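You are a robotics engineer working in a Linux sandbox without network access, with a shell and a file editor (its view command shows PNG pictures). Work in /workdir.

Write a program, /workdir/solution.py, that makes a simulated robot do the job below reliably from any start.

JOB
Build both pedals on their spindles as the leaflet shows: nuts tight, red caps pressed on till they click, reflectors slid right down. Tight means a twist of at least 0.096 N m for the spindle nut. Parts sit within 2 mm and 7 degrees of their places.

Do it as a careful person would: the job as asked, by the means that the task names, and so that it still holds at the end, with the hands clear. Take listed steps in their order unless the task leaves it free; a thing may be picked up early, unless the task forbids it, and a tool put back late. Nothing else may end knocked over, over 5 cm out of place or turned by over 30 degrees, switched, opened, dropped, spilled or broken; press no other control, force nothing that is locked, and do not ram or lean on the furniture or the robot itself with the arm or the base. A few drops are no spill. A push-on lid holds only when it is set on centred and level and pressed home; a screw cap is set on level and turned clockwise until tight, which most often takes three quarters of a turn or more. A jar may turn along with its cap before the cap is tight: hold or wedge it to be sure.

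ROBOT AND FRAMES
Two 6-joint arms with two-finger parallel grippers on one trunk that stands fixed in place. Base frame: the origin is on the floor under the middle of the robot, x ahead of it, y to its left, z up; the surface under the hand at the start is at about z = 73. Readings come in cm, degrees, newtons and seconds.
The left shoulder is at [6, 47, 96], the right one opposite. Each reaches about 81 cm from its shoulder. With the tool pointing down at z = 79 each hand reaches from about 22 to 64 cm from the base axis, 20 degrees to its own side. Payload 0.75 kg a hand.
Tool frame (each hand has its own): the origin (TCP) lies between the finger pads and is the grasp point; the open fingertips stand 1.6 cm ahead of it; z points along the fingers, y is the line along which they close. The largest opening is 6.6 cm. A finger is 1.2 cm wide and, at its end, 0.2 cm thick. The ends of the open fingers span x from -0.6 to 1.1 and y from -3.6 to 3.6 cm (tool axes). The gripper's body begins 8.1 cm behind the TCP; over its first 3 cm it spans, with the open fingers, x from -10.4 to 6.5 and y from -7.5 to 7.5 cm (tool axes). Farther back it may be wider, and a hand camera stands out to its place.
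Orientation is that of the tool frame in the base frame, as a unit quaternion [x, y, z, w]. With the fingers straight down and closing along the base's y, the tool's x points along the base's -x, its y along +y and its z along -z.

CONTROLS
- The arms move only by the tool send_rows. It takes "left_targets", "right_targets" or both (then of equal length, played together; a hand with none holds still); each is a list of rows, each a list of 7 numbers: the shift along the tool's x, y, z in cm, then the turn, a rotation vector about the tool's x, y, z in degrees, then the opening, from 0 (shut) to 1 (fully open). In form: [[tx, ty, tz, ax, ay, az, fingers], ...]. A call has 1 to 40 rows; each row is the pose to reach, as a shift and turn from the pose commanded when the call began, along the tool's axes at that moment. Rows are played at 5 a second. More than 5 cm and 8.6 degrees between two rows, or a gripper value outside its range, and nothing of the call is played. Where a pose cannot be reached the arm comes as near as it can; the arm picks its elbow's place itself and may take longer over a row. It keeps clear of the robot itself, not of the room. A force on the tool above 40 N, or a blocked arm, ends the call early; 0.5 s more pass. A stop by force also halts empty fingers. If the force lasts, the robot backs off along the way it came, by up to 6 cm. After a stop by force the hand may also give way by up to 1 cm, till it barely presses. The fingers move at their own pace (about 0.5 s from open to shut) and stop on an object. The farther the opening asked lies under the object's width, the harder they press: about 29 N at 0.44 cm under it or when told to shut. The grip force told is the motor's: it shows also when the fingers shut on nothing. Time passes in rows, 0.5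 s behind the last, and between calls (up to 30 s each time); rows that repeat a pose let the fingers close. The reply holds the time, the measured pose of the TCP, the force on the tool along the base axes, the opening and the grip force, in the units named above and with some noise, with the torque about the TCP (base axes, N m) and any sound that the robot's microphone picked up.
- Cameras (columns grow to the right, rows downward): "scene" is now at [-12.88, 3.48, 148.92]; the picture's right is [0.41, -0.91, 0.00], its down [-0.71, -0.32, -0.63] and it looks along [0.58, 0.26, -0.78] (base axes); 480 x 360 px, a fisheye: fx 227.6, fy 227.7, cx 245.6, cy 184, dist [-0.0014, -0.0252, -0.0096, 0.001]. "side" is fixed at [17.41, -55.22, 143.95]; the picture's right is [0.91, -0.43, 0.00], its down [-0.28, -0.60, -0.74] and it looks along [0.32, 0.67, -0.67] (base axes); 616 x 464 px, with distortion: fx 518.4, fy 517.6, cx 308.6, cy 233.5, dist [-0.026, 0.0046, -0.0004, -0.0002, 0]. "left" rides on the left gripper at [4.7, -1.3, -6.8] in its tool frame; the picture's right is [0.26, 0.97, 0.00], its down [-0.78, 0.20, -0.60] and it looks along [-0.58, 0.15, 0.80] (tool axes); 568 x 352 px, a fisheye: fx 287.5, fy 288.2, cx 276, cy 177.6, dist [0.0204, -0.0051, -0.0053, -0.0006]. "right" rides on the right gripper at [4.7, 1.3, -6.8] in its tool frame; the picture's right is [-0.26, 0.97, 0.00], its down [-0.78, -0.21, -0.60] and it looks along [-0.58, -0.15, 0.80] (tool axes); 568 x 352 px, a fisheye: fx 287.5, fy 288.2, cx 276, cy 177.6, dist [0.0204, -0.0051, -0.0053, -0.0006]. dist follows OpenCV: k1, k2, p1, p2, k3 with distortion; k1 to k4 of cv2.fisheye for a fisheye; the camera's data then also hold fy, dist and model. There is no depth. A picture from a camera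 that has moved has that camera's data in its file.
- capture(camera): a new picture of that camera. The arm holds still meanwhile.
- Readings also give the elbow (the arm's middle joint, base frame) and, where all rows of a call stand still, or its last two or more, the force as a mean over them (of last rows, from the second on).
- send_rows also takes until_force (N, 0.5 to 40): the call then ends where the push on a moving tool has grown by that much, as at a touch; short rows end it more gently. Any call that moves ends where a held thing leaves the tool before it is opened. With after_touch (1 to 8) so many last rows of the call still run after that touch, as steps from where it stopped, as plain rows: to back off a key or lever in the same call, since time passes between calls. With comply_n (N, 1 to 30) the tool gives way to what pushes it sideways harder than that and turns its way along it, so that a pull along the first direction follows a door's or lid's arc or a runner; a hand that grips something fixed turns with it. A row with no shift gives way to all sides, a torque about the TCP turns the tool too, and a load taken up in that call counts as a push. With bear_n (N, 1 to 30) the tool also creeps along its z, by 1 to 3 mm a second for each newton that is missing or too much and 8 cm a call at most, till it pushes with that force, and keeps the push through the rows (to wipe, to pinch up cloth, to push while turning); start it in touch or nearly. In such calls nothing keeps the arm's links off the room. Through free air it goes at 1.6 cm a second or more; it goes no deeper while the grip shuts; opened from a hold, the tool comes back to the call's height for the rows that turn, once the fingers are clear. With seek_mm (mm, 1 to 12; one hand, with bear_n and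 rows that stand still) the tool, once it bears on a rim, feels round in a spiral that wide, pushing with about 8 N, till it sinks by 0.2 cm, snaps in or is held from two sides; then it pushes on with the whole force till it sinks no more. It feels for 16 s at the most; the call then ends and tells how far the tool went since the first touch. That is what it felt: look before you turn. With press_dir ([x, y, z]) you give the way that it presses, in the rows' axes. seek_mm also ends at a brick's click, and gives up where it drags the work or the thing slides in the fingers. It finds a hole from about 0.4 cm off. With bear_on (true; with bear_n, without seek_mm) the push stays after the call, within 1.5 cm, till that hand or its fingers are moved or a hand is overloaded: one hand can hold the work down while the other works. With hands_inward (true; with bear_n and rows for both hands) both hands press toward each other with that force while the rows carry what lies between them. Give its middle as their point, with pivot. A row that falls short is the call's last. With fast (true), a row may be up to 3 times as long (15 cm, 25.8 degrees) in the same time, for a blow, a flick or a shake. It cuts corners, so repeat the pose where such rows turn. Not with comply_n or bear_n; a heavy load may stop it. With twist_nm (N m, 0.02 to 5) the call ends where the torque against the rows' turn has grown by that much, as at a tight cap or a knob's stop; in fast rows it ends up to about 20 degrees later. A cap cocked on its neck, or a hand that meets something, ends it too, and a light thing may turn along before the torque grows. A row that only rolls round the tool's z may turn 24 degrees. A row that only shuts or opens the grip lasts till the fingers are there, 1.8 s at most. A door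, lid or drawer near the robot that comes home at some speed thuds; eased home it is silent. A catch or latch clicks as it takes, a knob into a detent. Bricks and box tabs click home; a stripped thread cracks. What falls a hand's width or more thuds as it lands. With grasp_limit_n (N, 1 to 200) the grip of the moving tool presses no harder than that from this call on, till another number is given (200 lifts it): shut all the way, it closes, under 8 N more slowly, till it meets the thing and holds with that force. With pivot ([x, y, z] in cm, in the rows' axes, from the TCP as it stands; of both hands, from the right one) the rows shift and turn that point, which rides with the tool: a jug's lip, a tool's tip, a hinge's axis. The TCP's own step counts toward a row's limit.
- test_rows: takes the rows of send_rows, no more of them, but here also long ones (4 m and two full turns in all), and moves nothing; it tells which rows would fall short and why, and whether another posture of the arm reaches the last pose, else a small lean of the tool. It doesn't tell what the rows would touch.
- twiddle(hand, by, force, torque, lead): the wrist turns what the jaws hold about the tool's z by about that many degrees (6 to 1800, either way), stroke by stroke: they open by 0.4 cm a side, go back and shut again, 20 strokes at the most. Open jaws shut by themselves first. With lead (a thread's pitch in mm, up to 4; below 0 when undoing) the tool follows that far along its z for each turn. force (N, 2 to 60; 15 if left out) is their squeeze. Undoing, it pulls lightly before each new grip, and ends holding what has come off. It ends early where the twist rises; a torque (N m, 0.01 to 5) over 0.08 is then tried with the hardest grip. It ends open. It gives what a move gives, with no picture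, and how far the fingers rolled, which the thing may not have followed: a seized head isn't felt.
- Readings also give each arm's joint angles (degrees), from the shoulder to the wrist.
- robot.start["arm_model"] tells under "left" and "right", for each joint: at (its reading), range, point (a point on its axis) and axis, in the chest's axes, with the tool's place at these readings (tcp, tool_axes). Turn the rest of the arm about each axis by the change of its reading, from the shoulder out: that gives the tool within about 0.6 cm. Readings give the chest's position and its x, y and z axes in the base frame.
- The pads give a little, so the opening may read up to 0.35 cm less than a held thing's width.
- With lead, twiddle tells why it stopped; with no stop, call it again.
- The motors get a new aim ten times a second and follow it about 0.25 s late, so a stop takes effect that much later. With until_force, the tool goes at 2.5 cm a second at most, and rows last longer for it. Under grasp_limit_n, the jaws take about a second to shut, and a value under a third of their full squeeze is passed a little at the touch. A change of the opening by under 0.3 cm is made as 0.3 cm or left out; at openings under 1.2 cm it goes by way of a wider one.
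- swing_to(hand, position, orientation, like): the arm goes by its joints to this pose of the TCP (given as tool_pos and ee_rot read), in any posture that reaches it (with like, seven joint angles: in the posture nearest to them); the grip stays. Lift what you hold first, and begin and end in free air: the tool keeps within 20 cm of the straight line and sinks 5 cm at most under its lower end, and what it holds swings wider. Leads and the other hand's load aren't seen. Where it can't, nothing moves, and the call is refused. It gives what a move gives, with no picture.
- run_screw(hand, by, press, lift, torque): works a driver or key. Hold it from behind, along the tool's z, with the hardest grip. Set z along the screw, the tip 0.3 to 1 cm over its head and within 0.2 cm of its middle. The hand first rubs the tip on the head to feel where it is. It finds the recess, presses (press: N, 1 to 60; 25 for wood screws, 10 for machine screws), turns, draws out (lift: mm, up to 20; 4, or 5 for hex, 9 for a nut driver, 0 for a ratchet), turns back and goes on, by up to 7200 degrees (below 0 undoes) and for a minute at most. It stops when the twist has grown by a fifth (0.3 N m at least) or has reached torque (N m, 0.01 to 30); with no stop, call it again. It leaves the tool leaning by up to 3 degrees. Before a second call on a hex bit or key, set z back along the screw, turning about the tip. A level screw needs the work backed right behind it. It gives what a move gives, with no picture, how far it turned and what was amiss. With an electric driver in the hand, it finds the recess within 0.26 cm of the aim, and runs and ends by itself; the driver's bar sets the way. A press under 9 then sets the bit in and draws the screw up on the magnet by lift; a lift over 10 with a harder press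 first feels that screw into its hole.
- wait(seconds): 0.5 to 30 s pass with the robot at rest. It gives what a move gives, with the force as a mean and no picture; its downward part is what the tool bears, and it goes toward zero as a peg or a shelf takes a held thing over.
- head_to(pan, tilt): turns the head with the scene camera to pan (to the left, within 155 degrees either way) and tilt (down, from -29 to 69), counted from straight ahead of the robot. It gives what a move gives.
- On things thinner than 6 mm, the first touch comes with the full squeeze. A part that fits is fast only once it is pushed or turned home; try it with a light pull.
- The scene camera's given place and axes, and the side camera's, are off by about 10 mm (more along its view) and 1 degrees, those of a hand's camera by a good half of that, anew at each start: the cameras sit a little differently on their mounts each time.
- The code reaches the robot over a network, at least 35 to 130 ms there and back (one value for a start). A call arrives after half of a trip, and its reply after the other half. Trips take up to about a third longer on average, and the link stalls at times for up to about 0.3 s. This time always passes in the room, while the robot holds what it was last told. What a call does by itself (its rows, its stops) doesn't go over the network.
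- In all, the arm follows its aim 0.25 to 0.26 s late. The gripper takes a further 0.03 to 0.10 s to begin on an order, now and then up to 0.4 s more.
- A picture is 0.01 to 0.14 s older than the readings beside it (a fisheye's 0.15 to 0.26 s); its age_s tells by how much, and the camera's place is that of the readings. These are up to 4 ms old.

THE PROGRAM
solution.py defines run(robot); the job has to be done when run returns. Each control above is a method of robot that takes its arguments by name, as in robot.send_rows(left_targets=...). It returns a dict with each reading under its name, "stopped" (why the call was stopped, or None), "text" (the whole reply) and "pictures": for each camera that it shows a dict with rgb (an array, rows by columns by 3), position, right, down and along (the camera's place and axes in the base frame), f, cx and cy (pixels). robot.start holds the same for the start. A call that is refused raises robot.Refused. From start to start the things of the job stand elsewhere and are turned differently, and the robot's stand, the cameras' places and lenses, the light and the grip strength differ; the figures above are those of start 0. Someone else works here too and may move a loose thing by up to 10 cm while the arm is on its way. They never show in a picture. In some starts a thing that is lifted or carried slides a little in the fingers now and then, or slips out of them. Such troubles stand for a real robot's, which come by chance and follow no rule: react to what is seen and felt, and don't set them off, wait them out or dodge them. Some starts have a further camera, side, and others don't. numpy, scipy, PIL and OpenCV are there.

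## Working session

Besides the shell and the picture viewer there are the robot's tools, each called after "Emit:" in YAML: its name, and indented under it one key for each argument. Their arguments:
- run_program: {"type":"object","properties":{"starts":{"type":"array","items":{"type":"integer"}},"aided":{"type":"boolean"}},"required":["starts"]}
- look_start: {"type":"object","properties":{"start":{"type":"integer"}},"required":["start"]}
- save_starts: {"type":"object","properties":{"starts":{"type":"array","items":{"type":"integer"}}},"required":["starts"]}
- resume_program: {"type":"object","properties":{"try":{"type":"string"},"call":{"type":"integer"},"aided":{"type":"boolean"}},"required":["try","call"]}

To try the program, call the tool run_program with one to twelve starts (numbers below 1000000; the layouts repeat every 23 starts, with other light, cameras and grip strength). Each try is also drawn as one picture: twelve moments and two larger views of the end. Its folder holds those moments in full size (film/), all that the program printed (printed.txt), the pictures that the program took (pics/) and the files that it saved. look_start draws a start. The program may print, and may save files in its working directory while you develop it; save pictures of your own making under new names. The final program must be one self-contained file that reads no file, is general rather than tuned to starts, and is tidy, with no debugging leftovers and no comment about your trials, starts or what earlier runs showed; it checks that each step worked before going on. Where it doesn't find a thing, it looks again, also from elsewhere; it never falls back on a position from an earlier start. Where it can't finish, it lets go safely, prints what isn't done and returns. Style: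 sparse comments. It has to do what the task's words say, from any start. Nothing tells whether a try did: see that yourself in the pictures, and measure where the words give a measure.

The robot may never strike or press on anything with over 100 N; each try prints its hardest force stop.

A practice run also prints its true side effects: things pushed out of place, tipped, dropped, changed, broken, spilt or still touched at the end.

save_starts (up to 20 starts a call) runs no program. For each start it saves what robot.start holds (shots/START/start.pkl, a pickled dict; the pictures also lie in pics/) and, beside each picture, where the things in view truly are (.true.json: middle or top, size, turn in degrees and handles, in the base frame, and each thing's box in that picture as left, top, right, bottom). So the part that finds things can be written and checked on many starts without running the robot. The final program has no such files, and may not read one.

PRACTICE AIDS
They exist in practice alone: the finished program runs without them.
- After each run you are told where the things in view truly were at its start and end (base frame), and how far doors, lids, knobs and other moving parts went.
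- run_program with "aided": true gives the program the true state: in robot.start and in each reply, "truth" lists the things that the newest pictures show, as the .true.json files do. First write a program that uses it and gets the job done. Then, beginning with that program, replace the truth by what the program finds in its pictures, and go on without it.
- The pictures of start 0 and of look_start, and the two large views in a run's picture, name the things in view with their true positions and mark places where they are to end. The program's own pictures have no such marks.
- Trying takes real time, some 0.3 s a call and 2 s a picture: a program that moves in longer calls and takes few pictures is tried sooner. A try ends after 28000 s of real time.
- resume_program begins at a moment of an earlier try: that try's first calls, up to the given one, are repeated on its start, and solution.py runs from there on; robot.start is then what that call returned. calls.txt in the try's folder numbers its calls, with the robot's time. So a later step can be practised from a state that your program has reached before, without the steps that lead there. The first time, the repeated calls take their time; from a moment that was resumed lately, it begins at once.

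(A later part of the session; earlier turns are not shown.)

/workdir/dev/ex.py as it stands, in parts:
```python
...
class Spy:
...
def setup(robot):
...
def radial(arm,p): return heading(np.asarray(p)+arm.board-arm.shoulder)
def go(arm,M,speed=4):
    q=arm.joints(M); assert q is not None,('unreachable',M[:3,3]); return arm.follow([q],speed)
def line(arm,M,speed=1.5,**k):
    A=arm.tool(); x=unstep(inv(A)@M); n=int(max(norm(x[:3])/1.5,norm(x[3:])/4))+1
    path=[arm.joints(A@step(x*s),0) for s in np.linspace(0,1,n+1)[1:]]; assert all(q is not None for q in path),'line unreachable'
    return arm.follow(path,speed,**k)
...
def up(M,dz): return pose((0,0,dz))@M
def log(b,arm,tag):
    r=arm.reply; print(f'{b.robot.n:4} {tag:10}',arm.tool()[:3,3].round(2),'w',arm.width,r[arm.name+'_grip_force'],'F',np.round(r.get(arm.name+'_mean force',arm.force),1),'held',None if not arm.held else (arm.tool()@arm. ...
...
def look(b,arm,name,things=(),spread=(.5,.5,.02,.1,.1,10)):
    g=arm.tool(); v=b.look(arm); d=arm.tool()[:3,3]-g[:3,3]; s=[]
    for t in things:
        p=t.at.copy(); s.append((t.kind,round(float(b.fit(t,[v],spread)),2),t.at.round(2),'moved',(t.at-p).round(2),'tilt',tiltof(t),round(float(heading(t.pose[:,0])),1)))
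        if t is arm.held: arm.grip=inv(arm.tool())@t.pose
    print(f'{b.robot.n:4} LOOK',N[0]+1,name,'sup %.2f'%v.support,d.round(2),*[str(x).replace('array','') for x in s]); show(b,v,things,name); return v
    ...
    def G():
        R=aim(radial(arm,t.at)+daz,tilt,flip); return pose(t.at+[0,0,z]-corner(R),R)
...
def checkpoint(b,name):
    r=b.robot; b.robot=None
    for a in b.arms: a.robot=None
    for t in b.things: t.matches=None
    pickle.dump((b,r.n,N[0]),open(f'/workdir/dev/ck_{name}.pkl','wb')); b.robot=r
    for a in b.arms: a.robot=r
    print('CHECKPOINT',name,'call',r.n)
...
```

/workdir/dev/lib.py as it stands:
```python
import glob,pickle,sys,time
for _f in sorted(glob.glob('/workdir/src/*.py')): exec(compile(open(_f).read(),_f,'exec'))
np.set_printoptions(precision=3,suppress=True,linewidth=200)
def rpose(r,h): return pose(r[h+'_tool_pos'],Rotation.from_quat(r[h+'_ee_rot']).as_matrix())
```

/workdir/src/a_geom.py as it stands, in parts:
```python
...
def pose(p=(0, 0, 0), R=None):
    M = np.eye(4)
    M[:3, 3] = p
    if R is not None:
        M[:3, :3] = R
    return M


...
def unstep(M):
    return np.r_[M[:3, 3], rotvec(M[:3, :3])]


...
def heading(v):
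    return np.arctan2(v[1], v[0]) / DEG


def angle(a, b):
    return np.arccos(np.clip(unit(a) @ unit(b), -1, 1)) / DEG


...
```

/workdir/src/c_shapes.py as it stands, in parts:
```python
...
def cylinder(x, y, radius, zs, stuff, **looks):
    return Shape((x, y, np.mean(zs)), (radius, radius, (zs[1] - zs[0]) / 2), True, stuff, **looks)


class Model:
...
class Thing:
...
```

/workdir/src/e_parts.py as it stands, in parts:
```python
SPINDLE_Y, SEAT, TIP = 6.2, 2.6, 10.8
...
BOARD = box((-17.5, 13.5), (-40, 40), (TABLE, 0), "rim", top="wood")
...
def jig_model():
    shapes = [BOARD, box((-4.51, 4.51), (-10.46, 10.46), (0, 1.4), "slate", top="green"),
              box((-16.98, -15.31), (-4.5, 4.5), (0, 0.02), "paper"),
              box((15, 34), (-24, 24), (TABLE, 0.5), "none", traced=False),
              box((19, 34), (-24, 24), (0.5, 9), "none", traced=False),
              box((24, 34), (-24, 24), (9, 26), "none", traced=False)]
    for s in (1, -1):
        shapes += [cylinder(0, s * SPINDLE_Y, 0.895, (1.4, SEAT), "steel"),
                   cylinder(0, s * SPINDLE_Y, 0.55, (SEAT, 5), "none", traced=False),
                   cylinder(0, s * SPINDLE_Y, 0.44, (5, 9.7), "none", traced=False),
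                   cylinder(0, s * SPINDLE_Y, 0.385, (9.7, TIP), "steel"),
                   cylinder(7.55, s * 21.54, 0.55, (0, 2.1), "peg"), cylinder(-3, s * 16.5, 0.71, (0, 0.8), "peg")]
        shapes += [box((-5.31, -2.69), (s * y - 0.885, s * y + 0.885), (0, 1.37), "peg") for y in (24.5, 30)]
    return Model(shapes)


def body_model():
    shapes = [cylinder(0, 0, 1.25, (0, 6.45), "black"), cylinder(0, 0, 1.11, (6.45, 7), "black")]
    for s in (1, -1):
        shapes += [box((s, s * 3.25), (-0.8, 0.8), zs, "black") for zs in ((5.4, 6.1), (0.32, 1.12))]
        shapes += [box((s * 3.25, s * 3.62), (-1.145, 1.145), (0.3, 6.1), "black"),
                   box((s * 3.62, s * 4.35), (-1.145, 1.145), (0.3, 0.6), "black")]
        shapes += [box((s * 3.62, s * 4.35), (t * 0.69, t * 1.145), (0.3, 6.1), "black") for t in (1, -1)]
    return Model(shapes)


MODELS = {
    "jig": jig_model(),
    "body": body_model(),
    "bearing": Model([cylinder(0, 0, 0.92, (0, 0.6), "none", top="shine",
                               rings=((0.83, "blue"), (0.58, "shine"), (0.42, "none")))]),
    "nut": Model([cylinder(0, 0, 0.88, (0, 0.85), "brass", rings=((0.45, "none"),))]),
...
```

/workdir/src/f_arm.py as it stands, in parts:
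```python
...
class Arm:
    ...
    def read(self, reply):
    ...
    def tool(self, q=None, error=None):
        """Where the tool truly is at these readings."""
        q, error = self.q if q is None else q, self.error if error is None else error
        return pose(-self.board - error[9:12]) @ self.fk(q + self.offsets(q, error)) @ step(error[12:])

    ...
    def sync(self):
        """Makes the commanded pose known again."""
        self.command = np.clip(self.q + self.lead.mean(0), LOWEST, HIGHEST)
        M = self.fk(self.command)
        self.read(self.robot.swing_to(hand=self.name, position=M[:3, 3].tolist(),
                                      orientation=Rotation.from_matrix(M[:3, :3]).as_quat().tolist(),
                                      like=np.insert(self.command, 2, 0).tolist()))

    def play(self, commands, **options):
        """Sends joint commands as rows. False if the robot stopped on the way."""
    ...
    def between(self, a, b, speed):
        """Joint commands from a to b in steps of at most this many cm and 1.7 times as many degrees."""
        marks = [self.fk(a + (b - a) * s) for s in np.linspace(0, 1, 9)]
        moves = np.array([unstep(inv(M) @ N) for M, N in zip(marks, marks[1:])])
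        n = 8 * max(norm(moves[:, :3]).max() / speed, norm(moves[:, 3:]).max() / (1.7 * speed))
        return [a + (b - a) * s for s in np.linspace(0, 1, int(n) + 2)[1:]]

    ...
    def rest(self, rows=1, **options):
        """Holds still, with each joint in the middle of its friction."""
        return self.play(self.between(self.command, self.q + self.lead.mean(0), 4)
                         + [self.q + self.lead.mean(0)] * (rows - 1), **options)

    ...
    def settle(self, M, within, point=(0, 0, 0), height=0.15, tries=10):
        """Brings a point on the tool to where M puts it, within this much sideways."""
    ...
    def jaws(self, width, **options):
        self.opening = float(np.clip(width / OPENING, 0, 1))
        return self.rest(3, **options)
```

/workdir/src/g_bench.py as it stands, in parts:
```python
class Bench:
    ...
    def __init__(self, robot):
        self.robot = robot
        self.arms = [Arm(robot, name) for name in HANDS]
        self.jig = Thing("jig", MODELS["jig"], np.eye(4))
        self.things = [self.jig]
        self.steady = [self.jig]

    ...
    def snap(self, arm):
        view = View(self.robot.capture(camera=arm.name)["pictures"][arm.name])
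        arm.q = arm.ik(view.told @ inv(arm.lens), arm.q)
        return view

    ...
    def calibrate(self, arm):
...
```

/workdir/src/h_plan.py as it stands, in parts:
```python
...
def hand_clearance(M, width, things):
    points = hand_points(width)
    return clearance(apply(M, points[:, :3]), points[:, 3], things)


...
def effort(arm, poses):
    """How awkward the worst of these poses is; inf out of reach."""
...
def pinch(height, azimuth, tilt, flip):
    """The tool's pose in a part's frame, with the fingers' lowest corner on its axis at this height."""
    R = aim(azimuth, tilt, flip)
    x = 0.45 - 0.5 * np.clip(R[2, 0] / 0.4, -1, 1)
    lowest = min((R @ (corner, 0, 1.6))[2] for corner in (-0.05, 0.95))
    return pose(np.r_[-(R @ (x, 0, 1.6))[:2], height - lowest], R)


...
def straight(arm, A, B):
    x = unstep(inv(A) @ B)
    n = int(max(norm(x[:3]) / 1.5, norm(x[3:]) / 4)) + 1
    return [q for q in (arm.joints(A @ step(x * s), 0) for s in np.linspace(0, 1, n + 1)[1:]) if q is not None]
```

View /tmp/a.png

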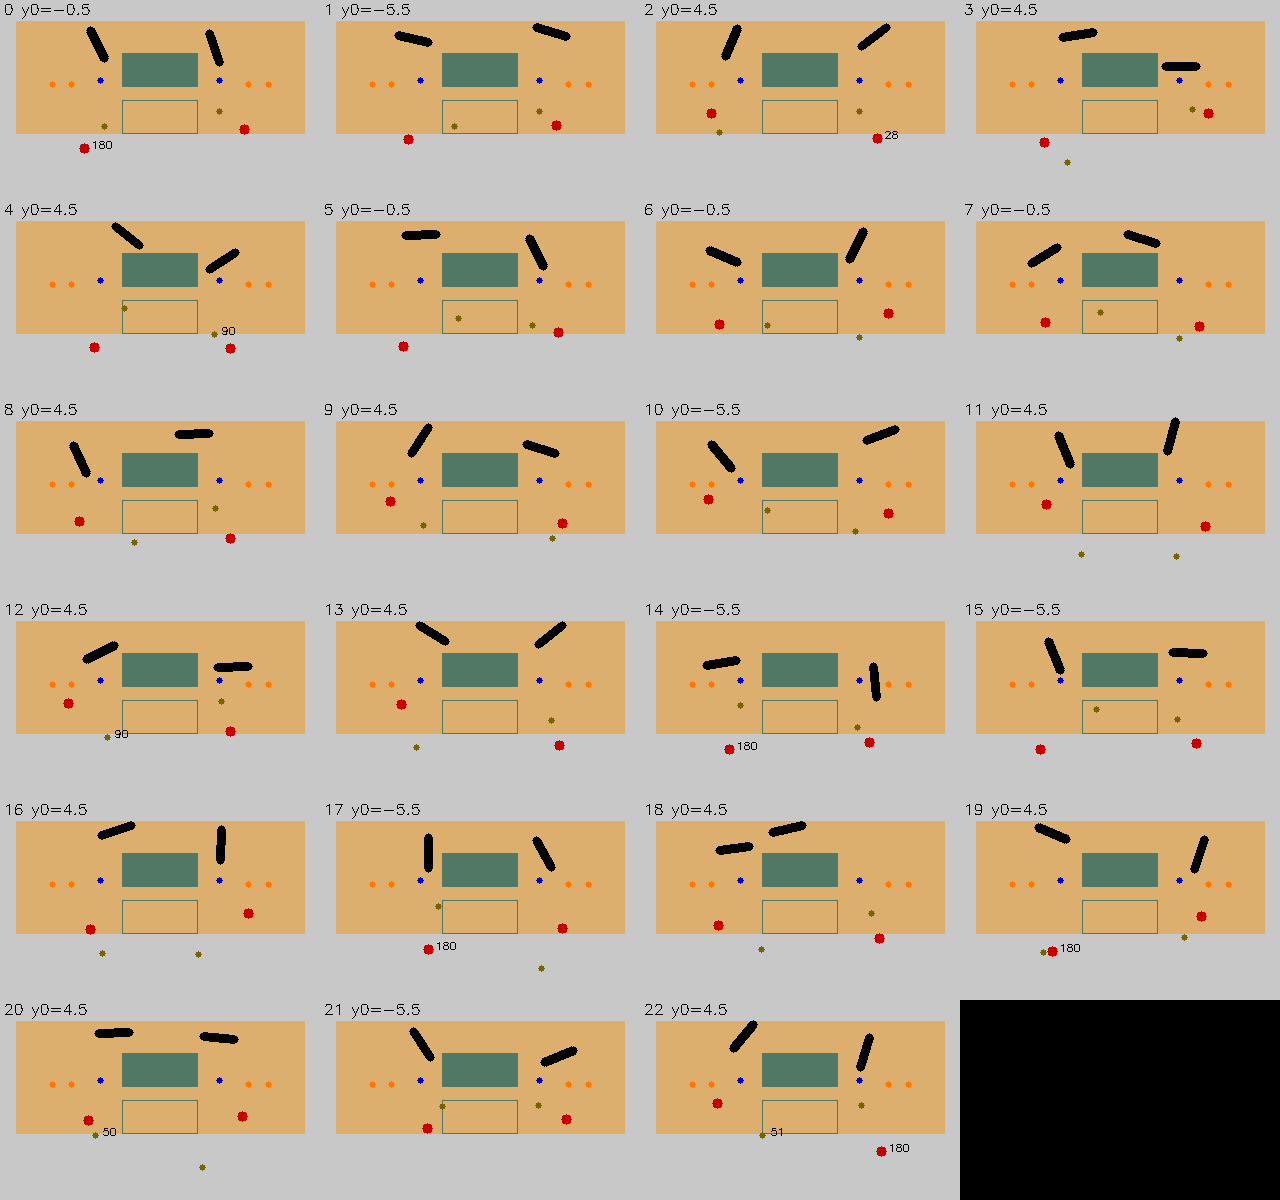

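```bash
cd /workdir
python3 - <<'EOF'
import re
p='/workdir/src/e_parts.py'; s=open(p).read()
s=s.replace('''    shapes = [BOARD, box((-4.51, 4.51), (-10.46, 10.46), (0, 1.4), "slate", top="green"),
              box((-16.98''','''    shapes = [BOARD, box((-16.98''')
s=s.replace('''        shapes += [cylinder(0, s * SPINDLE_Y, 0.895, (1.4, SEAT), "steel"),
                   cylinder(0, s * SPINDLE_Y, 0.55, (SEAT, 5), "none", traced=False),
                   cylinder(0, s * SPINDLE_Y, 0.44, (5, 9.7), "none", traced=False),
                   cylinder(0, s * SPINDLE_Y, 0.385, (9.7, TIP), "steel"),
                   cylinder(7.55''','''        shapes += [cylinder(7.55''')
s=s.replace('''def body_model():''','''def holder_model():
    shapes = [box((-4.51, 4.51), (-10.46, 10.46), (0, 1.4), "slate", top="green")]
    for s in (1, -1):
        shapes += [cylinder(0, s * SPINDLE_Y, 0.895, (1.4, SEAT), "steel"),
                   cylinder(0, s * SPINDLE_Y, 0.55, (SEAT, 5), "none", traced=False),
                   cylinder(0, s * SPINDLE_Y, 0.44, (5, 9.7), "none", traced=False),
                   cylinder(0, s * SPINDLE_Y, 0.385, (9.7, TIP), "steel")]
    return Model(shapes)


def body_model():''')
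s=s.replace('''    "body": body_model(),''','''    "holder": holder_model(),
    "body": body_model(),''')
open(p,'w').write(s)
p='/workdir/src/g_bench.py'; s=open(p).read()
s=s.replace('''        self.things = [self.jig]
        self.steady = [self.jig]''','''        self.holder = Thing("holder", MODELS["holder"], np.eye(4))
        self.things = [self.jig, self.holder]
        self.steady = [self.jig, self.holder]''')
open(p,'w').write(s)
EOF
cat >> dev/ex.py <<'EOF'
def both(b,paths,speed=1.0,loads=None):
    cmds=[]
    for arm,path in zip(b.arms,paths):
        C=[arm.command]; last=arm.q
        for q in path:
            way=np.sign(q-last)*(np.abs(q-last)>[0.02,0.07,0.1,0.15,0.1,0.2]); C.append(q+arm.lead.mean(0)+way*np.diff(arm.lead,axis=0)[0]/2+(0 if loads is None else loads[len(cmds)])); last=q
        cmds.append(C)
    full=[[],[]]
    for i in range(len(cmds[0])-1):
        n=max(len(a.between(C[i],C[i+1],speed)) for a,C in zip(b.arms,cmds))
        for k in range(2): full[k]+=list(np.linspace(cmds[k][i],cmds[k][i+1],n+1)[1:])
    for f in range(0,len(full[0]),40):
        r=b.robot.send_rows(**{a.name+'_targets':[unstep(inv(a.fk(a.command))@a.fk(q)).tolist()+[float(a.opening)] for q in F[f:f+40]] for a,F in zip(b.arms,full)})
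        for a,F in zip(b.arms,full): a.read(r); a.command=F[f:f+40][-1]
        assert not r['stopped'],r['stopped']
def htruth(b):
    L=[t for t in b.robot.truth if t['name']=='pedal holder']
    return L and (np.round(np.array(L[0]['centre'])-b.O,2).tolist(),L[0]['yaw']+90,L[0]['tilt'])
EOF
cat > solution.py <<'EOF'
import sys; sys.path.insert(0,'/workdir/dev')
from ex import *
def run(robot):
    robot,b=setup(robot)
    for arm in b.arms:
        arm.sync(); s=-arm.side
        def P(p,daz,tilt,flip): p=np.multiply(p,[1,s,1]); return pose(p,aim(radial(arm,p)+daz*s,tilt,flip))
        go(arm,P((-14,-18,22),-25,25,True)); print('cal',b.calibrate(arm)); arm.opening=1
        for p,daz,tilt in (((-6,-15,19),20,35),((-2,-12,19),-20,40),((-16,-12,15),-20,5)):
            go(arm,P(p,daz,tilt,True)); look(b,arm,'survey')
        S=np.array([0,-s*SPINDLE_Y,0]); G=pose(S)@pinch(2.9,radial(arm,S)+15*s,38,True)@pose((0,0,.6)); arm.opening=3.2/OPENING
        A=G@pose((0,0,-5)); print('room',hand_clearance(G,3.2,b.things),effort(arm,[G,A,pose((-14,0,0))@G])); go(arm,up(A,8)); line(arm,A,2); look(b,arm,'pre'); line(arm,G,1); arm.settle(G,.1,tries=4); arm.jaws(0); log(b,arm,'spindle')
    b.steady.remove(b.holder); G=[a.tool() for a in b.arms]; want=np.array([-14.5,-b.O[1],0])
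    for f in (.1,.2,.5,.8,1):
        both(b,[straight(a,a.tool(),pose(want*f)@M) for a,M in zip(b.arms,G)],.7); b.arms[1].play([b.arms[1].command]*2)
        b.arms[0].read(b.arms[1].reply); b.snap(b.arms[1]); print(f,[((a.tool()[:3,3]-M[:3,3]).round(1),a.force) for a,M in zip(b.arms,G)],htruth(b))
    b.holder.pose=pose(np.mean([(a.tool()[:3,3]-M[:3,3])*[1,1,0] for a,M in zip(b.arms,G)],0))
    for arm in b.arms:
        arm.rest(2); arm.jaws(3.2); line(arm,arm.tool()@pose((0,0,-5)),1.5); line(arm,up(arm.tool(),11),3)
        look(b,arm,'moved',[b.holder],(1,1,.01,.05,.05,5)); print(htruth(b))
    arm=b.arms[0]; p=np.array([-20,25,22]); go(arm,pose(p,aim(radial(arm,p)+25,10,True)))
    b.steady.append(b.holder); checkpoint(b,'moved')
EOF
```

```text
(no output)
```

Emit:
run_program:
  starts: [0]
  aided: true

```text
start 0: the program crashed; ended at 132 s after 60 calls; force stops 0; side effects: ped holder is still touched; picture: runs/025_start0/film.png
truly, at the start (base frame, cm): pedal body middle [65.6, 16.8, 77.7], turned 28.0 degrees; pedal bearing middle [55.5, 16.0, 75.3], turned -90.0 degrees; amber reflector middle [54.5, 24.0, 77.0], turned -90.0 degrees; amber reflector middle [54.5, 29.5, 77.0], turned -90.0 degrees; pedal body middle [64.7, -15.7, 77.7], turned 19.0 degrees; pedal bearing middle [55.5, -17.0, 75.3], turned -90.0 degrees; amber reflector middle [54.5, -25.0, 77.0], turned -90.0 degrees; amber reflector middle [54.5, -30.5, 77.0], turned -90.0 degrees; spindle nut middle [42.9, 14.9, 74.6], turned 28.0 degrees; dust cap middle [36.8, 20.6, 74.1], turned -153.0 degrees; spindle nut middle [47.0, -17.0, 74.6], turned -90.0 degrees; dust cap middle [41.9, -23.9, 75.3], turned -177.0 degrees; blue nipple driver middle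 [36.2, 49.0, 79.6], turned -90.0 degrees; rim plug middle [25.3, 47.6, 75.2], turned -90.0 degrees; driver holder middle [36.0, 49.0, 75.3], turned -90.0 degrees; rim plug middle [21.7, 47.6, 75.2], turned -90.0 degrees
truly, at the end (base frame, cm): pedal body middle [65.5, 16.8, 77.7], turned 28.0 degrees; pedal bearing middle [55.4, 16.0, 75.3], turned -90.0 degrees; amber reflector middle [54.3, 24.0, 77.0], turned -90.0 degrees; amber reflector middle [54.3, 29.5, 77.0], turned -90.0 degrees; pedal body middle [64.6, -15.7, 77.7], turned 19.0 degrees; pedal bearing middle [55.4, -17.0, 75.3], turned -90.0 degrees; amber reflector middle [54.4, -25.0, 77.0], turned -90.0 degrees; amber reflector middle [54.4, -30.5, 77.0], turned -90.0 degrees; spindle nut middle [42.8, 14.9, 74.6], turned 28.0 degrees; dust cap middle [36.8, 20.6, 74.1], turned -153.0 degrees; spindle nut middle [46.9, -17.0, 74.6], turned -90.0 degrees; dust cap middle [41.8, -23.9, 75.3], turned -177.0 degrees; pedal holder middle [56.1, -0.5, 79.6], turned -90.0 degrees; pedal parts board middle [56.3, -0.5, 74.7], turned -90.0 degrees; pedal leaflet middle [83.8, 1.3, 86.3], turned -91.0 degrees
cal 0.9873417721518988
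  10 LOOK 1 survey sup 0.93 [-0.07  0.02 -0.05]
  14 LOOK 2 survey sup 0.90 [ 0.08 -0.1   0.13]
  17 LOOK 3 survey sup 1.00 [-0.26  0.17 -0.03]
room 0.6669642872813983 inf
  22 LOOK 4 pre sup 0.82 [ 0.05  0.05 -0.14]
  28 spindle    [-0.49  6.8   3.39] w 1.84 29.0 F [ 2.4 -0.4 -0.1] held None
cal 1.0
  38 LOOK 5 survey sup 0.91 [0.2  0.01 0.03]
  42 LOOK 6 survey sup 0.83 [-0.04 -0.02 -0.05]
  45 LOOK 7 survey sup 0.99 [-0.2  -0.09  0.06]
room 0.6669642872813988 inf
  50 LOOK 8 pre sup 0.75 [-0.03  0.04 -0.12]
  54 spindle    [-0.4  -6.63  3.73] w 1.84 28.8 F [ 5.8  3.8 -0.1] held None
0.1 [(array([-1.3,  0.2, -0.1]), array([13.8, -9. , -5. ])), (array([-1.3, -0.3, -0.1]), array([14.5,  8.2, -7.1]))] ([-1.2, 0.0, 5.4], 0.0, 0)
0.2 [(array([-2.7,  0.3, -0.2]), array([13.2, -7. , -5.7])), (array([-2.6, -0.3, -0.2]), array([14. ,  6.3, -6.6]))] ([-2.4, 0.0, 5.4], 0.0, 0)
Traceback (most recent call last):
  File "solution.py", line 15, in run
    both(b,[straight(a,a.tool(),pose(want*f)@M) for a,M in zip(b.arms,G)],.7); b.arms[1].play([b.arms[1].command]*2)
    ~~~~^^^^^^^^^^^^^^^^^^^^^^^^^^^^^^^^^^^^^^^^^^^^^^^^^^^^^^^^^^^^^^^^^^^^^
  File "/workdir/dev/ex.py", line 156, in both
    n=max(len(a.between(C[i],C[i+1],speed)) for a,C in zip(b.arms,cmds))
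  File "/workdir/dev/ex.py", line 156, in <genexpr>
    n=max(len(a.between(C[i],C[i+1],speed)) for a,C in zip(b.arms,cmds))
                             ~^^^^^
IndexError: list index out of range
```

```bash
cd /workdir; python3 - <<'EOF'
s=open('solution.py').read()
s=s.replace("G=pose(S)@pinch(2.9,radial(arm,S)+15*s,38,True)@pose((0,0,.6));","G=min((pose(S)@pinch(2.2,radial(arm,S)+d*s,tl,True)@pose((0,0,.5)) for d in range(-30,50,5) for tl in (30,34,38)),key=lambda G:effort(arm,[G@pose((0,0,-5))]+[pose((x,0,0))@G for x in (0,-5,-10,-15)])); print(heading(G[:3,2]),angle(G[:3,2],-EZ));")
open('solution.py','w').write(s)
EOF
```

```text
(no output)
```

Emit:
run_program:
  starts: [0]
  aided: true

```text
start 0: the program crashed; ended at 109 s after 59 calls; force stops 0; side effects: ped holder is still touched; picture: runs/026_start0/film.png
truly, at the start (base frame, cm): pedal body middle [65.6, 16.8, 77.7], turned 28.0 degrees; pedal bearing middle [55.5, 16.0, 75.3], turned -90.0 degrees; amber reflector middle [54.5, 24.0, 77.0], turned -90.0 degrees; amber reflector middle [54.5, 29.5, 77.0], turned -90.0 degrees; pedal body middle [64.7, -15.7, 77.7], turned 19.0 degrees; pedal bearing middle [55.5, -17.0, 75.3], turned -90.0 degrees; amber reflector middle [54.5, -25.0, 77.0], turned -90.0 degrees; amber reflector middle [54.5, -30.5, 77.0], turned -90.0 degrees; spindle nut middle [42.9, 14.9, 74.6], turned 28.0 degrees; dust cap middle [36.8, 20.6, 74.1], turned -153.0 degrees; spindle nut middle [47.0, -17.0, 74.6], turned -90.0 degrees; dust cap middle [41.9, -23.9, 75.3], turned -177.0 degrees; blue nipple driver middle [36.2, 49.0, 79.6], turned -90.0 degrees; rim plug middle [25.3, 47.6, 75.2], turned -90.0 degrees; driver holder middle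 [36.0, 49.0, 75.3], turned -90.0 degrees; rim plug middle [21.7, 47.6, 75.2], turned -90.0 degrees
truly, at the end (base frame, cm): pedal body middle [65.5, 16.9, 77.7], turned 28.0 degrees; pedal bearing middle [55.4, 16.1, 75.3], turned -90.0 degrees; amber reflector middle [54.4, 24.1, 77.0], turned -90.0 degrees; amber reflector middle [54.4, 29.6, 77.0], turned -90.0 degrees; pedal body middle [64.7, -15.6, 77.7], turned 19.0 degrees; pedal bearing middle [55.5, -16.9, 75.3], turned -90.0 degrees; amber reflector middle [54.5, -24.9, 77.0], turned -90.0 degrees; amber reflector middle [54.5, -30.4, 77.0], turned -90.0 degrees; spindle nut middle [42.9, 15.0, 74.6], turned 28.0 degrees; dust cap middle [36.8, 20.6, 74.1], turned -153.0 degrees; spindle nut middle [47.0, -16.9, 74.6], turned -90.0 degrees; dust cap middle [41.9, -23.8, 75.3], turned -177.0 degrees; pedal holder middle [56.5, 0.6, 79.6], turned -90.0 degrees; pedal parts board middle [56.5, -0.4, 74.7], turned -90.0 degrees; pedal leaflet middle [83.8, 1.3, 86.3], turned -91.0 degrees
cal 0.9873417721518988
  10 LOOK 1 survey sup 0.94 [-0.05  0.02 -0.01]
  14 LOOK 2 survey sup 0.91 [-0.01 -0.16  0.12]
  17 LOOK 3 survey sup 1.00 [-0.02  0.09 -0.  ]
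-8.190949820386601 38.00000000000001
room 0.3395280927279818 0.5887782218617257
  21 LOOK 4 pre sup 0.75 [ 0.01 -0.07 -0.15]
  26 spindle    [-0.68  6.28  2.95] w 1.84 28.7 F [ 2.6 -3.3 -0. ] held None
cal 1.0
  36 LOOK 5 survey sup 0.82 [0.22 0.06 0.14]
  40 LOOK 6 survey sup 0.86 [-0.05  0.02 -0.01]
  43 LOOK 7 survey sup 0.96 [-0.23 -0.18 -0.12]
7.510530917919205 38.00000000000001
room 0.3395280927279827 0.485908153134906
  47 LOOK 8 pre sup 0.63 [-0.08 -0.08 -0.3 ]
  53 spindle    [-0.92 -5.24  4.86] w 1.16 29.0 F [-8.6 -8.4  6.9] held None
0.1 [(array([-0.6,  1. , -0.2]), array([16.7, -7.9, -5.4])), (array([-1.4, -0.1, -0.1]), array([ 9.4,  7.1, -3.8]))] ([-0.6, 1.1, 5.4], 0.0, 0)
0.2 [(array([-2.1,  1.1, -0.2]), array([16.3, -7.5, -5.5])), (array([-2.8, -0.1, -0. ]), array([ 8.5,  8. , -4.3]))] ([-2.0, 1.1, 5.4], 0.0, 0)
Traceback (most recent call last):
  File "solution.py", line 15, in run
    both(b,[straight(a,a.tool(),pose(want*f)@M) for a,M in zip(b.arms,G)],.7); b.arms[1].play([b.arms[1].command]*2)
    ~~~~^^^^^^^^^^^^^^^^^^^^^^^^^^^^^^^^^^^^^^^^^^^^^^^^^^^^^^^^^^^^^^^^^^^^^
  File "/workdir/dev/ex.py", line 156, in both
    n=max(len(a.between(C[i],C[i+1],speed)) for a,C in zip(b.arms,cmds))
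  File "/workdir/dev/ex.py", line 156, in <genexpr>
    n=max(len(a.between(C[i],C[i+1],speed)) for a,C in zip(b.arms,cmds))
                             ~^^^^^
IndexError: list index out of range
```

```bash
cd /workdir && ls -la . src dev && wc -l src/* dev/*.py
```

```text
.:
total 40
drwxr-xr-x  8 agent agent 4096 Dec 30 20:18 .
drwxr-xr-x 22 root  root  4096 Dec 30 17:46 ..
drwxr-xr-x  3 agent agent 4096 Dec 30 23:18 dev
drwxr-xr-x  2 agent agent 4096 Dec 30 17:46 pics
drwxr-xr-x 33 agent agent 4096 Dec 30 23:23 runs
drwxr-xr-x 42 agent agent 4096 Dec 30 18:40 shots
-rw-r--r--  1 agent agent 1895 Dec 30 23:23 solution.py
drwxr-xr-x  2 agent agent 4096 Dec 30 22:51 src
drwxr-xr-x  3 agent agent 4096 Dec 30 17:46 start0

dev:
total 11844
drwxr-xr-x 3 agent agent    4096 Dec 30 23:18 .
drwxr-xr-x 8 agent agent    4096 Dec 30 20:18 ..
drwxr-xr-x 2 agent agent    4096 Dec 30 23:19 __pycache__
-rw-r--r-- 1 agent agent   37425 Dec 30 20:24 ba.pkl
-rw-r--r-- 1 agent agent    4069 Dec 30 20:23 ba.py
-rw-r--r-- 1 agent agent    1992 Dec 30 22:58 bore.py
-rw-r--r-- 1 agent agent 2994374 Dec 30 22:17 ck_bearing0.pkl
-rw-r--r-- 1 agent agent 2993915 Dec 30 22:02 ck_body-6.pkl
-rw-r--r-- 1 agent agent 2993917 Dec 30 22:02 ck_body0.pkl
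-rw-r--r-- 1 agent agent 2994624 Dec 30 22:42 ck_hoverb.pkl
-rw-r--r-- 1 agent agent     254 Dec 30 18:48 dump.py
-rw-r--r-- 1 agent agent   10119 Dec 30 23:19 ex.py
-rw-r--r-- 1 agent agent    4355 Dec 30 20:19 fingerba.py
-rw-r--r-- 1 agent agent    2200 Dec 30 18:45 kin.py
-rw-r--r-- 1 agent agent    1381 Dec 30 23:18 layouts.py
-rw-r--r-- 1 agent agent     273 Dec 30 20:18 lib.py
-rw-r--r-- 1 agent agent     738 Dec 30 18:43 mont.py
-rw-r--r-- 1 agent agent    4514 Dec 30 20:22 pm.py
-rw-r--r-- 1 agent agent    1308 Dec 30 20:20 t1.py
-rw-r--r-- 1 agent agent     623 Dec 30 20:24 t2.py
-rw-r--r-- 1 agent agent    1077 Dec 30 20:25 t3.py
-rw-r--r-- 1 agent agent    1275 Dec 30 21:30 t4.py
-rw-r--r-- 1 agent agent    1031 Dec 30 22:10 t5.py
-rw-r--r-- 1 agent agent    2311 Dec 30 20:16 tri.py
-rw-r--r-- 1 agent agent     657 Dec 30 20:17 tri2.py
-rw-r--r-- 1 agent agent    1027 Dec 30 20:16 zoom.py

src:
total 60
drwxr-xr-x 2 agent agent 4096 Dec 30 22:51 .
drwxr-xr-x 8 agent agent 4096 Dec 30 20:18 ..
-rw-r--r-- 1 agent agent 2336 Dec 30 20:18 a_geom.py
-rw-r--r-- 1 agent agent 4609 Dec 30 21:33 b_view.py
-rw-r--r-- 1 agent agent 8813 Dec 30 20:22 c_shapes.py
-rw-r--r-- 1 agent agent 3759 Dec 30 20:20 d_fingers.py
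-rw-r--r-- 1 agent agent 2362 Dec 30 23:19 e_parts.py
-rw-r--r-- 1 agent agent 9865 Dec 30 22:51 f_arm.py
-rw-r--r-- 1 agent agent 3410 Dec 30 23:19 g_bench.py
-rw-r--r-- 1 agent agent 3310 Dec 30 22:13 h_plan.py
  103 src/a_geom.py
   99 src/b_view.py
  188 src/c_shapes.py
   69 src/d_fingers.py
   48 src/e_parts.py
  183 src/f_arm.py
   78 src/g_bench.py
   83 src/h_plan.py
   56 dev/ba.py
   30 dev/bore.py
    4 dev/dump.py
  164 dev/ex.py
   71 dev/fingerba.py
   41 dev/kin.py
   24 dev/layouts.py
    4 dev/lib.py
   16 dev/mont.py
   57 dev/pm.py
   21 dev/t1.py
   12 dev/t2.py
   20 dev/t3.py
   23 dev/t4.py
   15 dev/t5.py
   32 dev/tri.py
    7 dev/tri2.py
   17 dev/zoom.py
 1465 total
```

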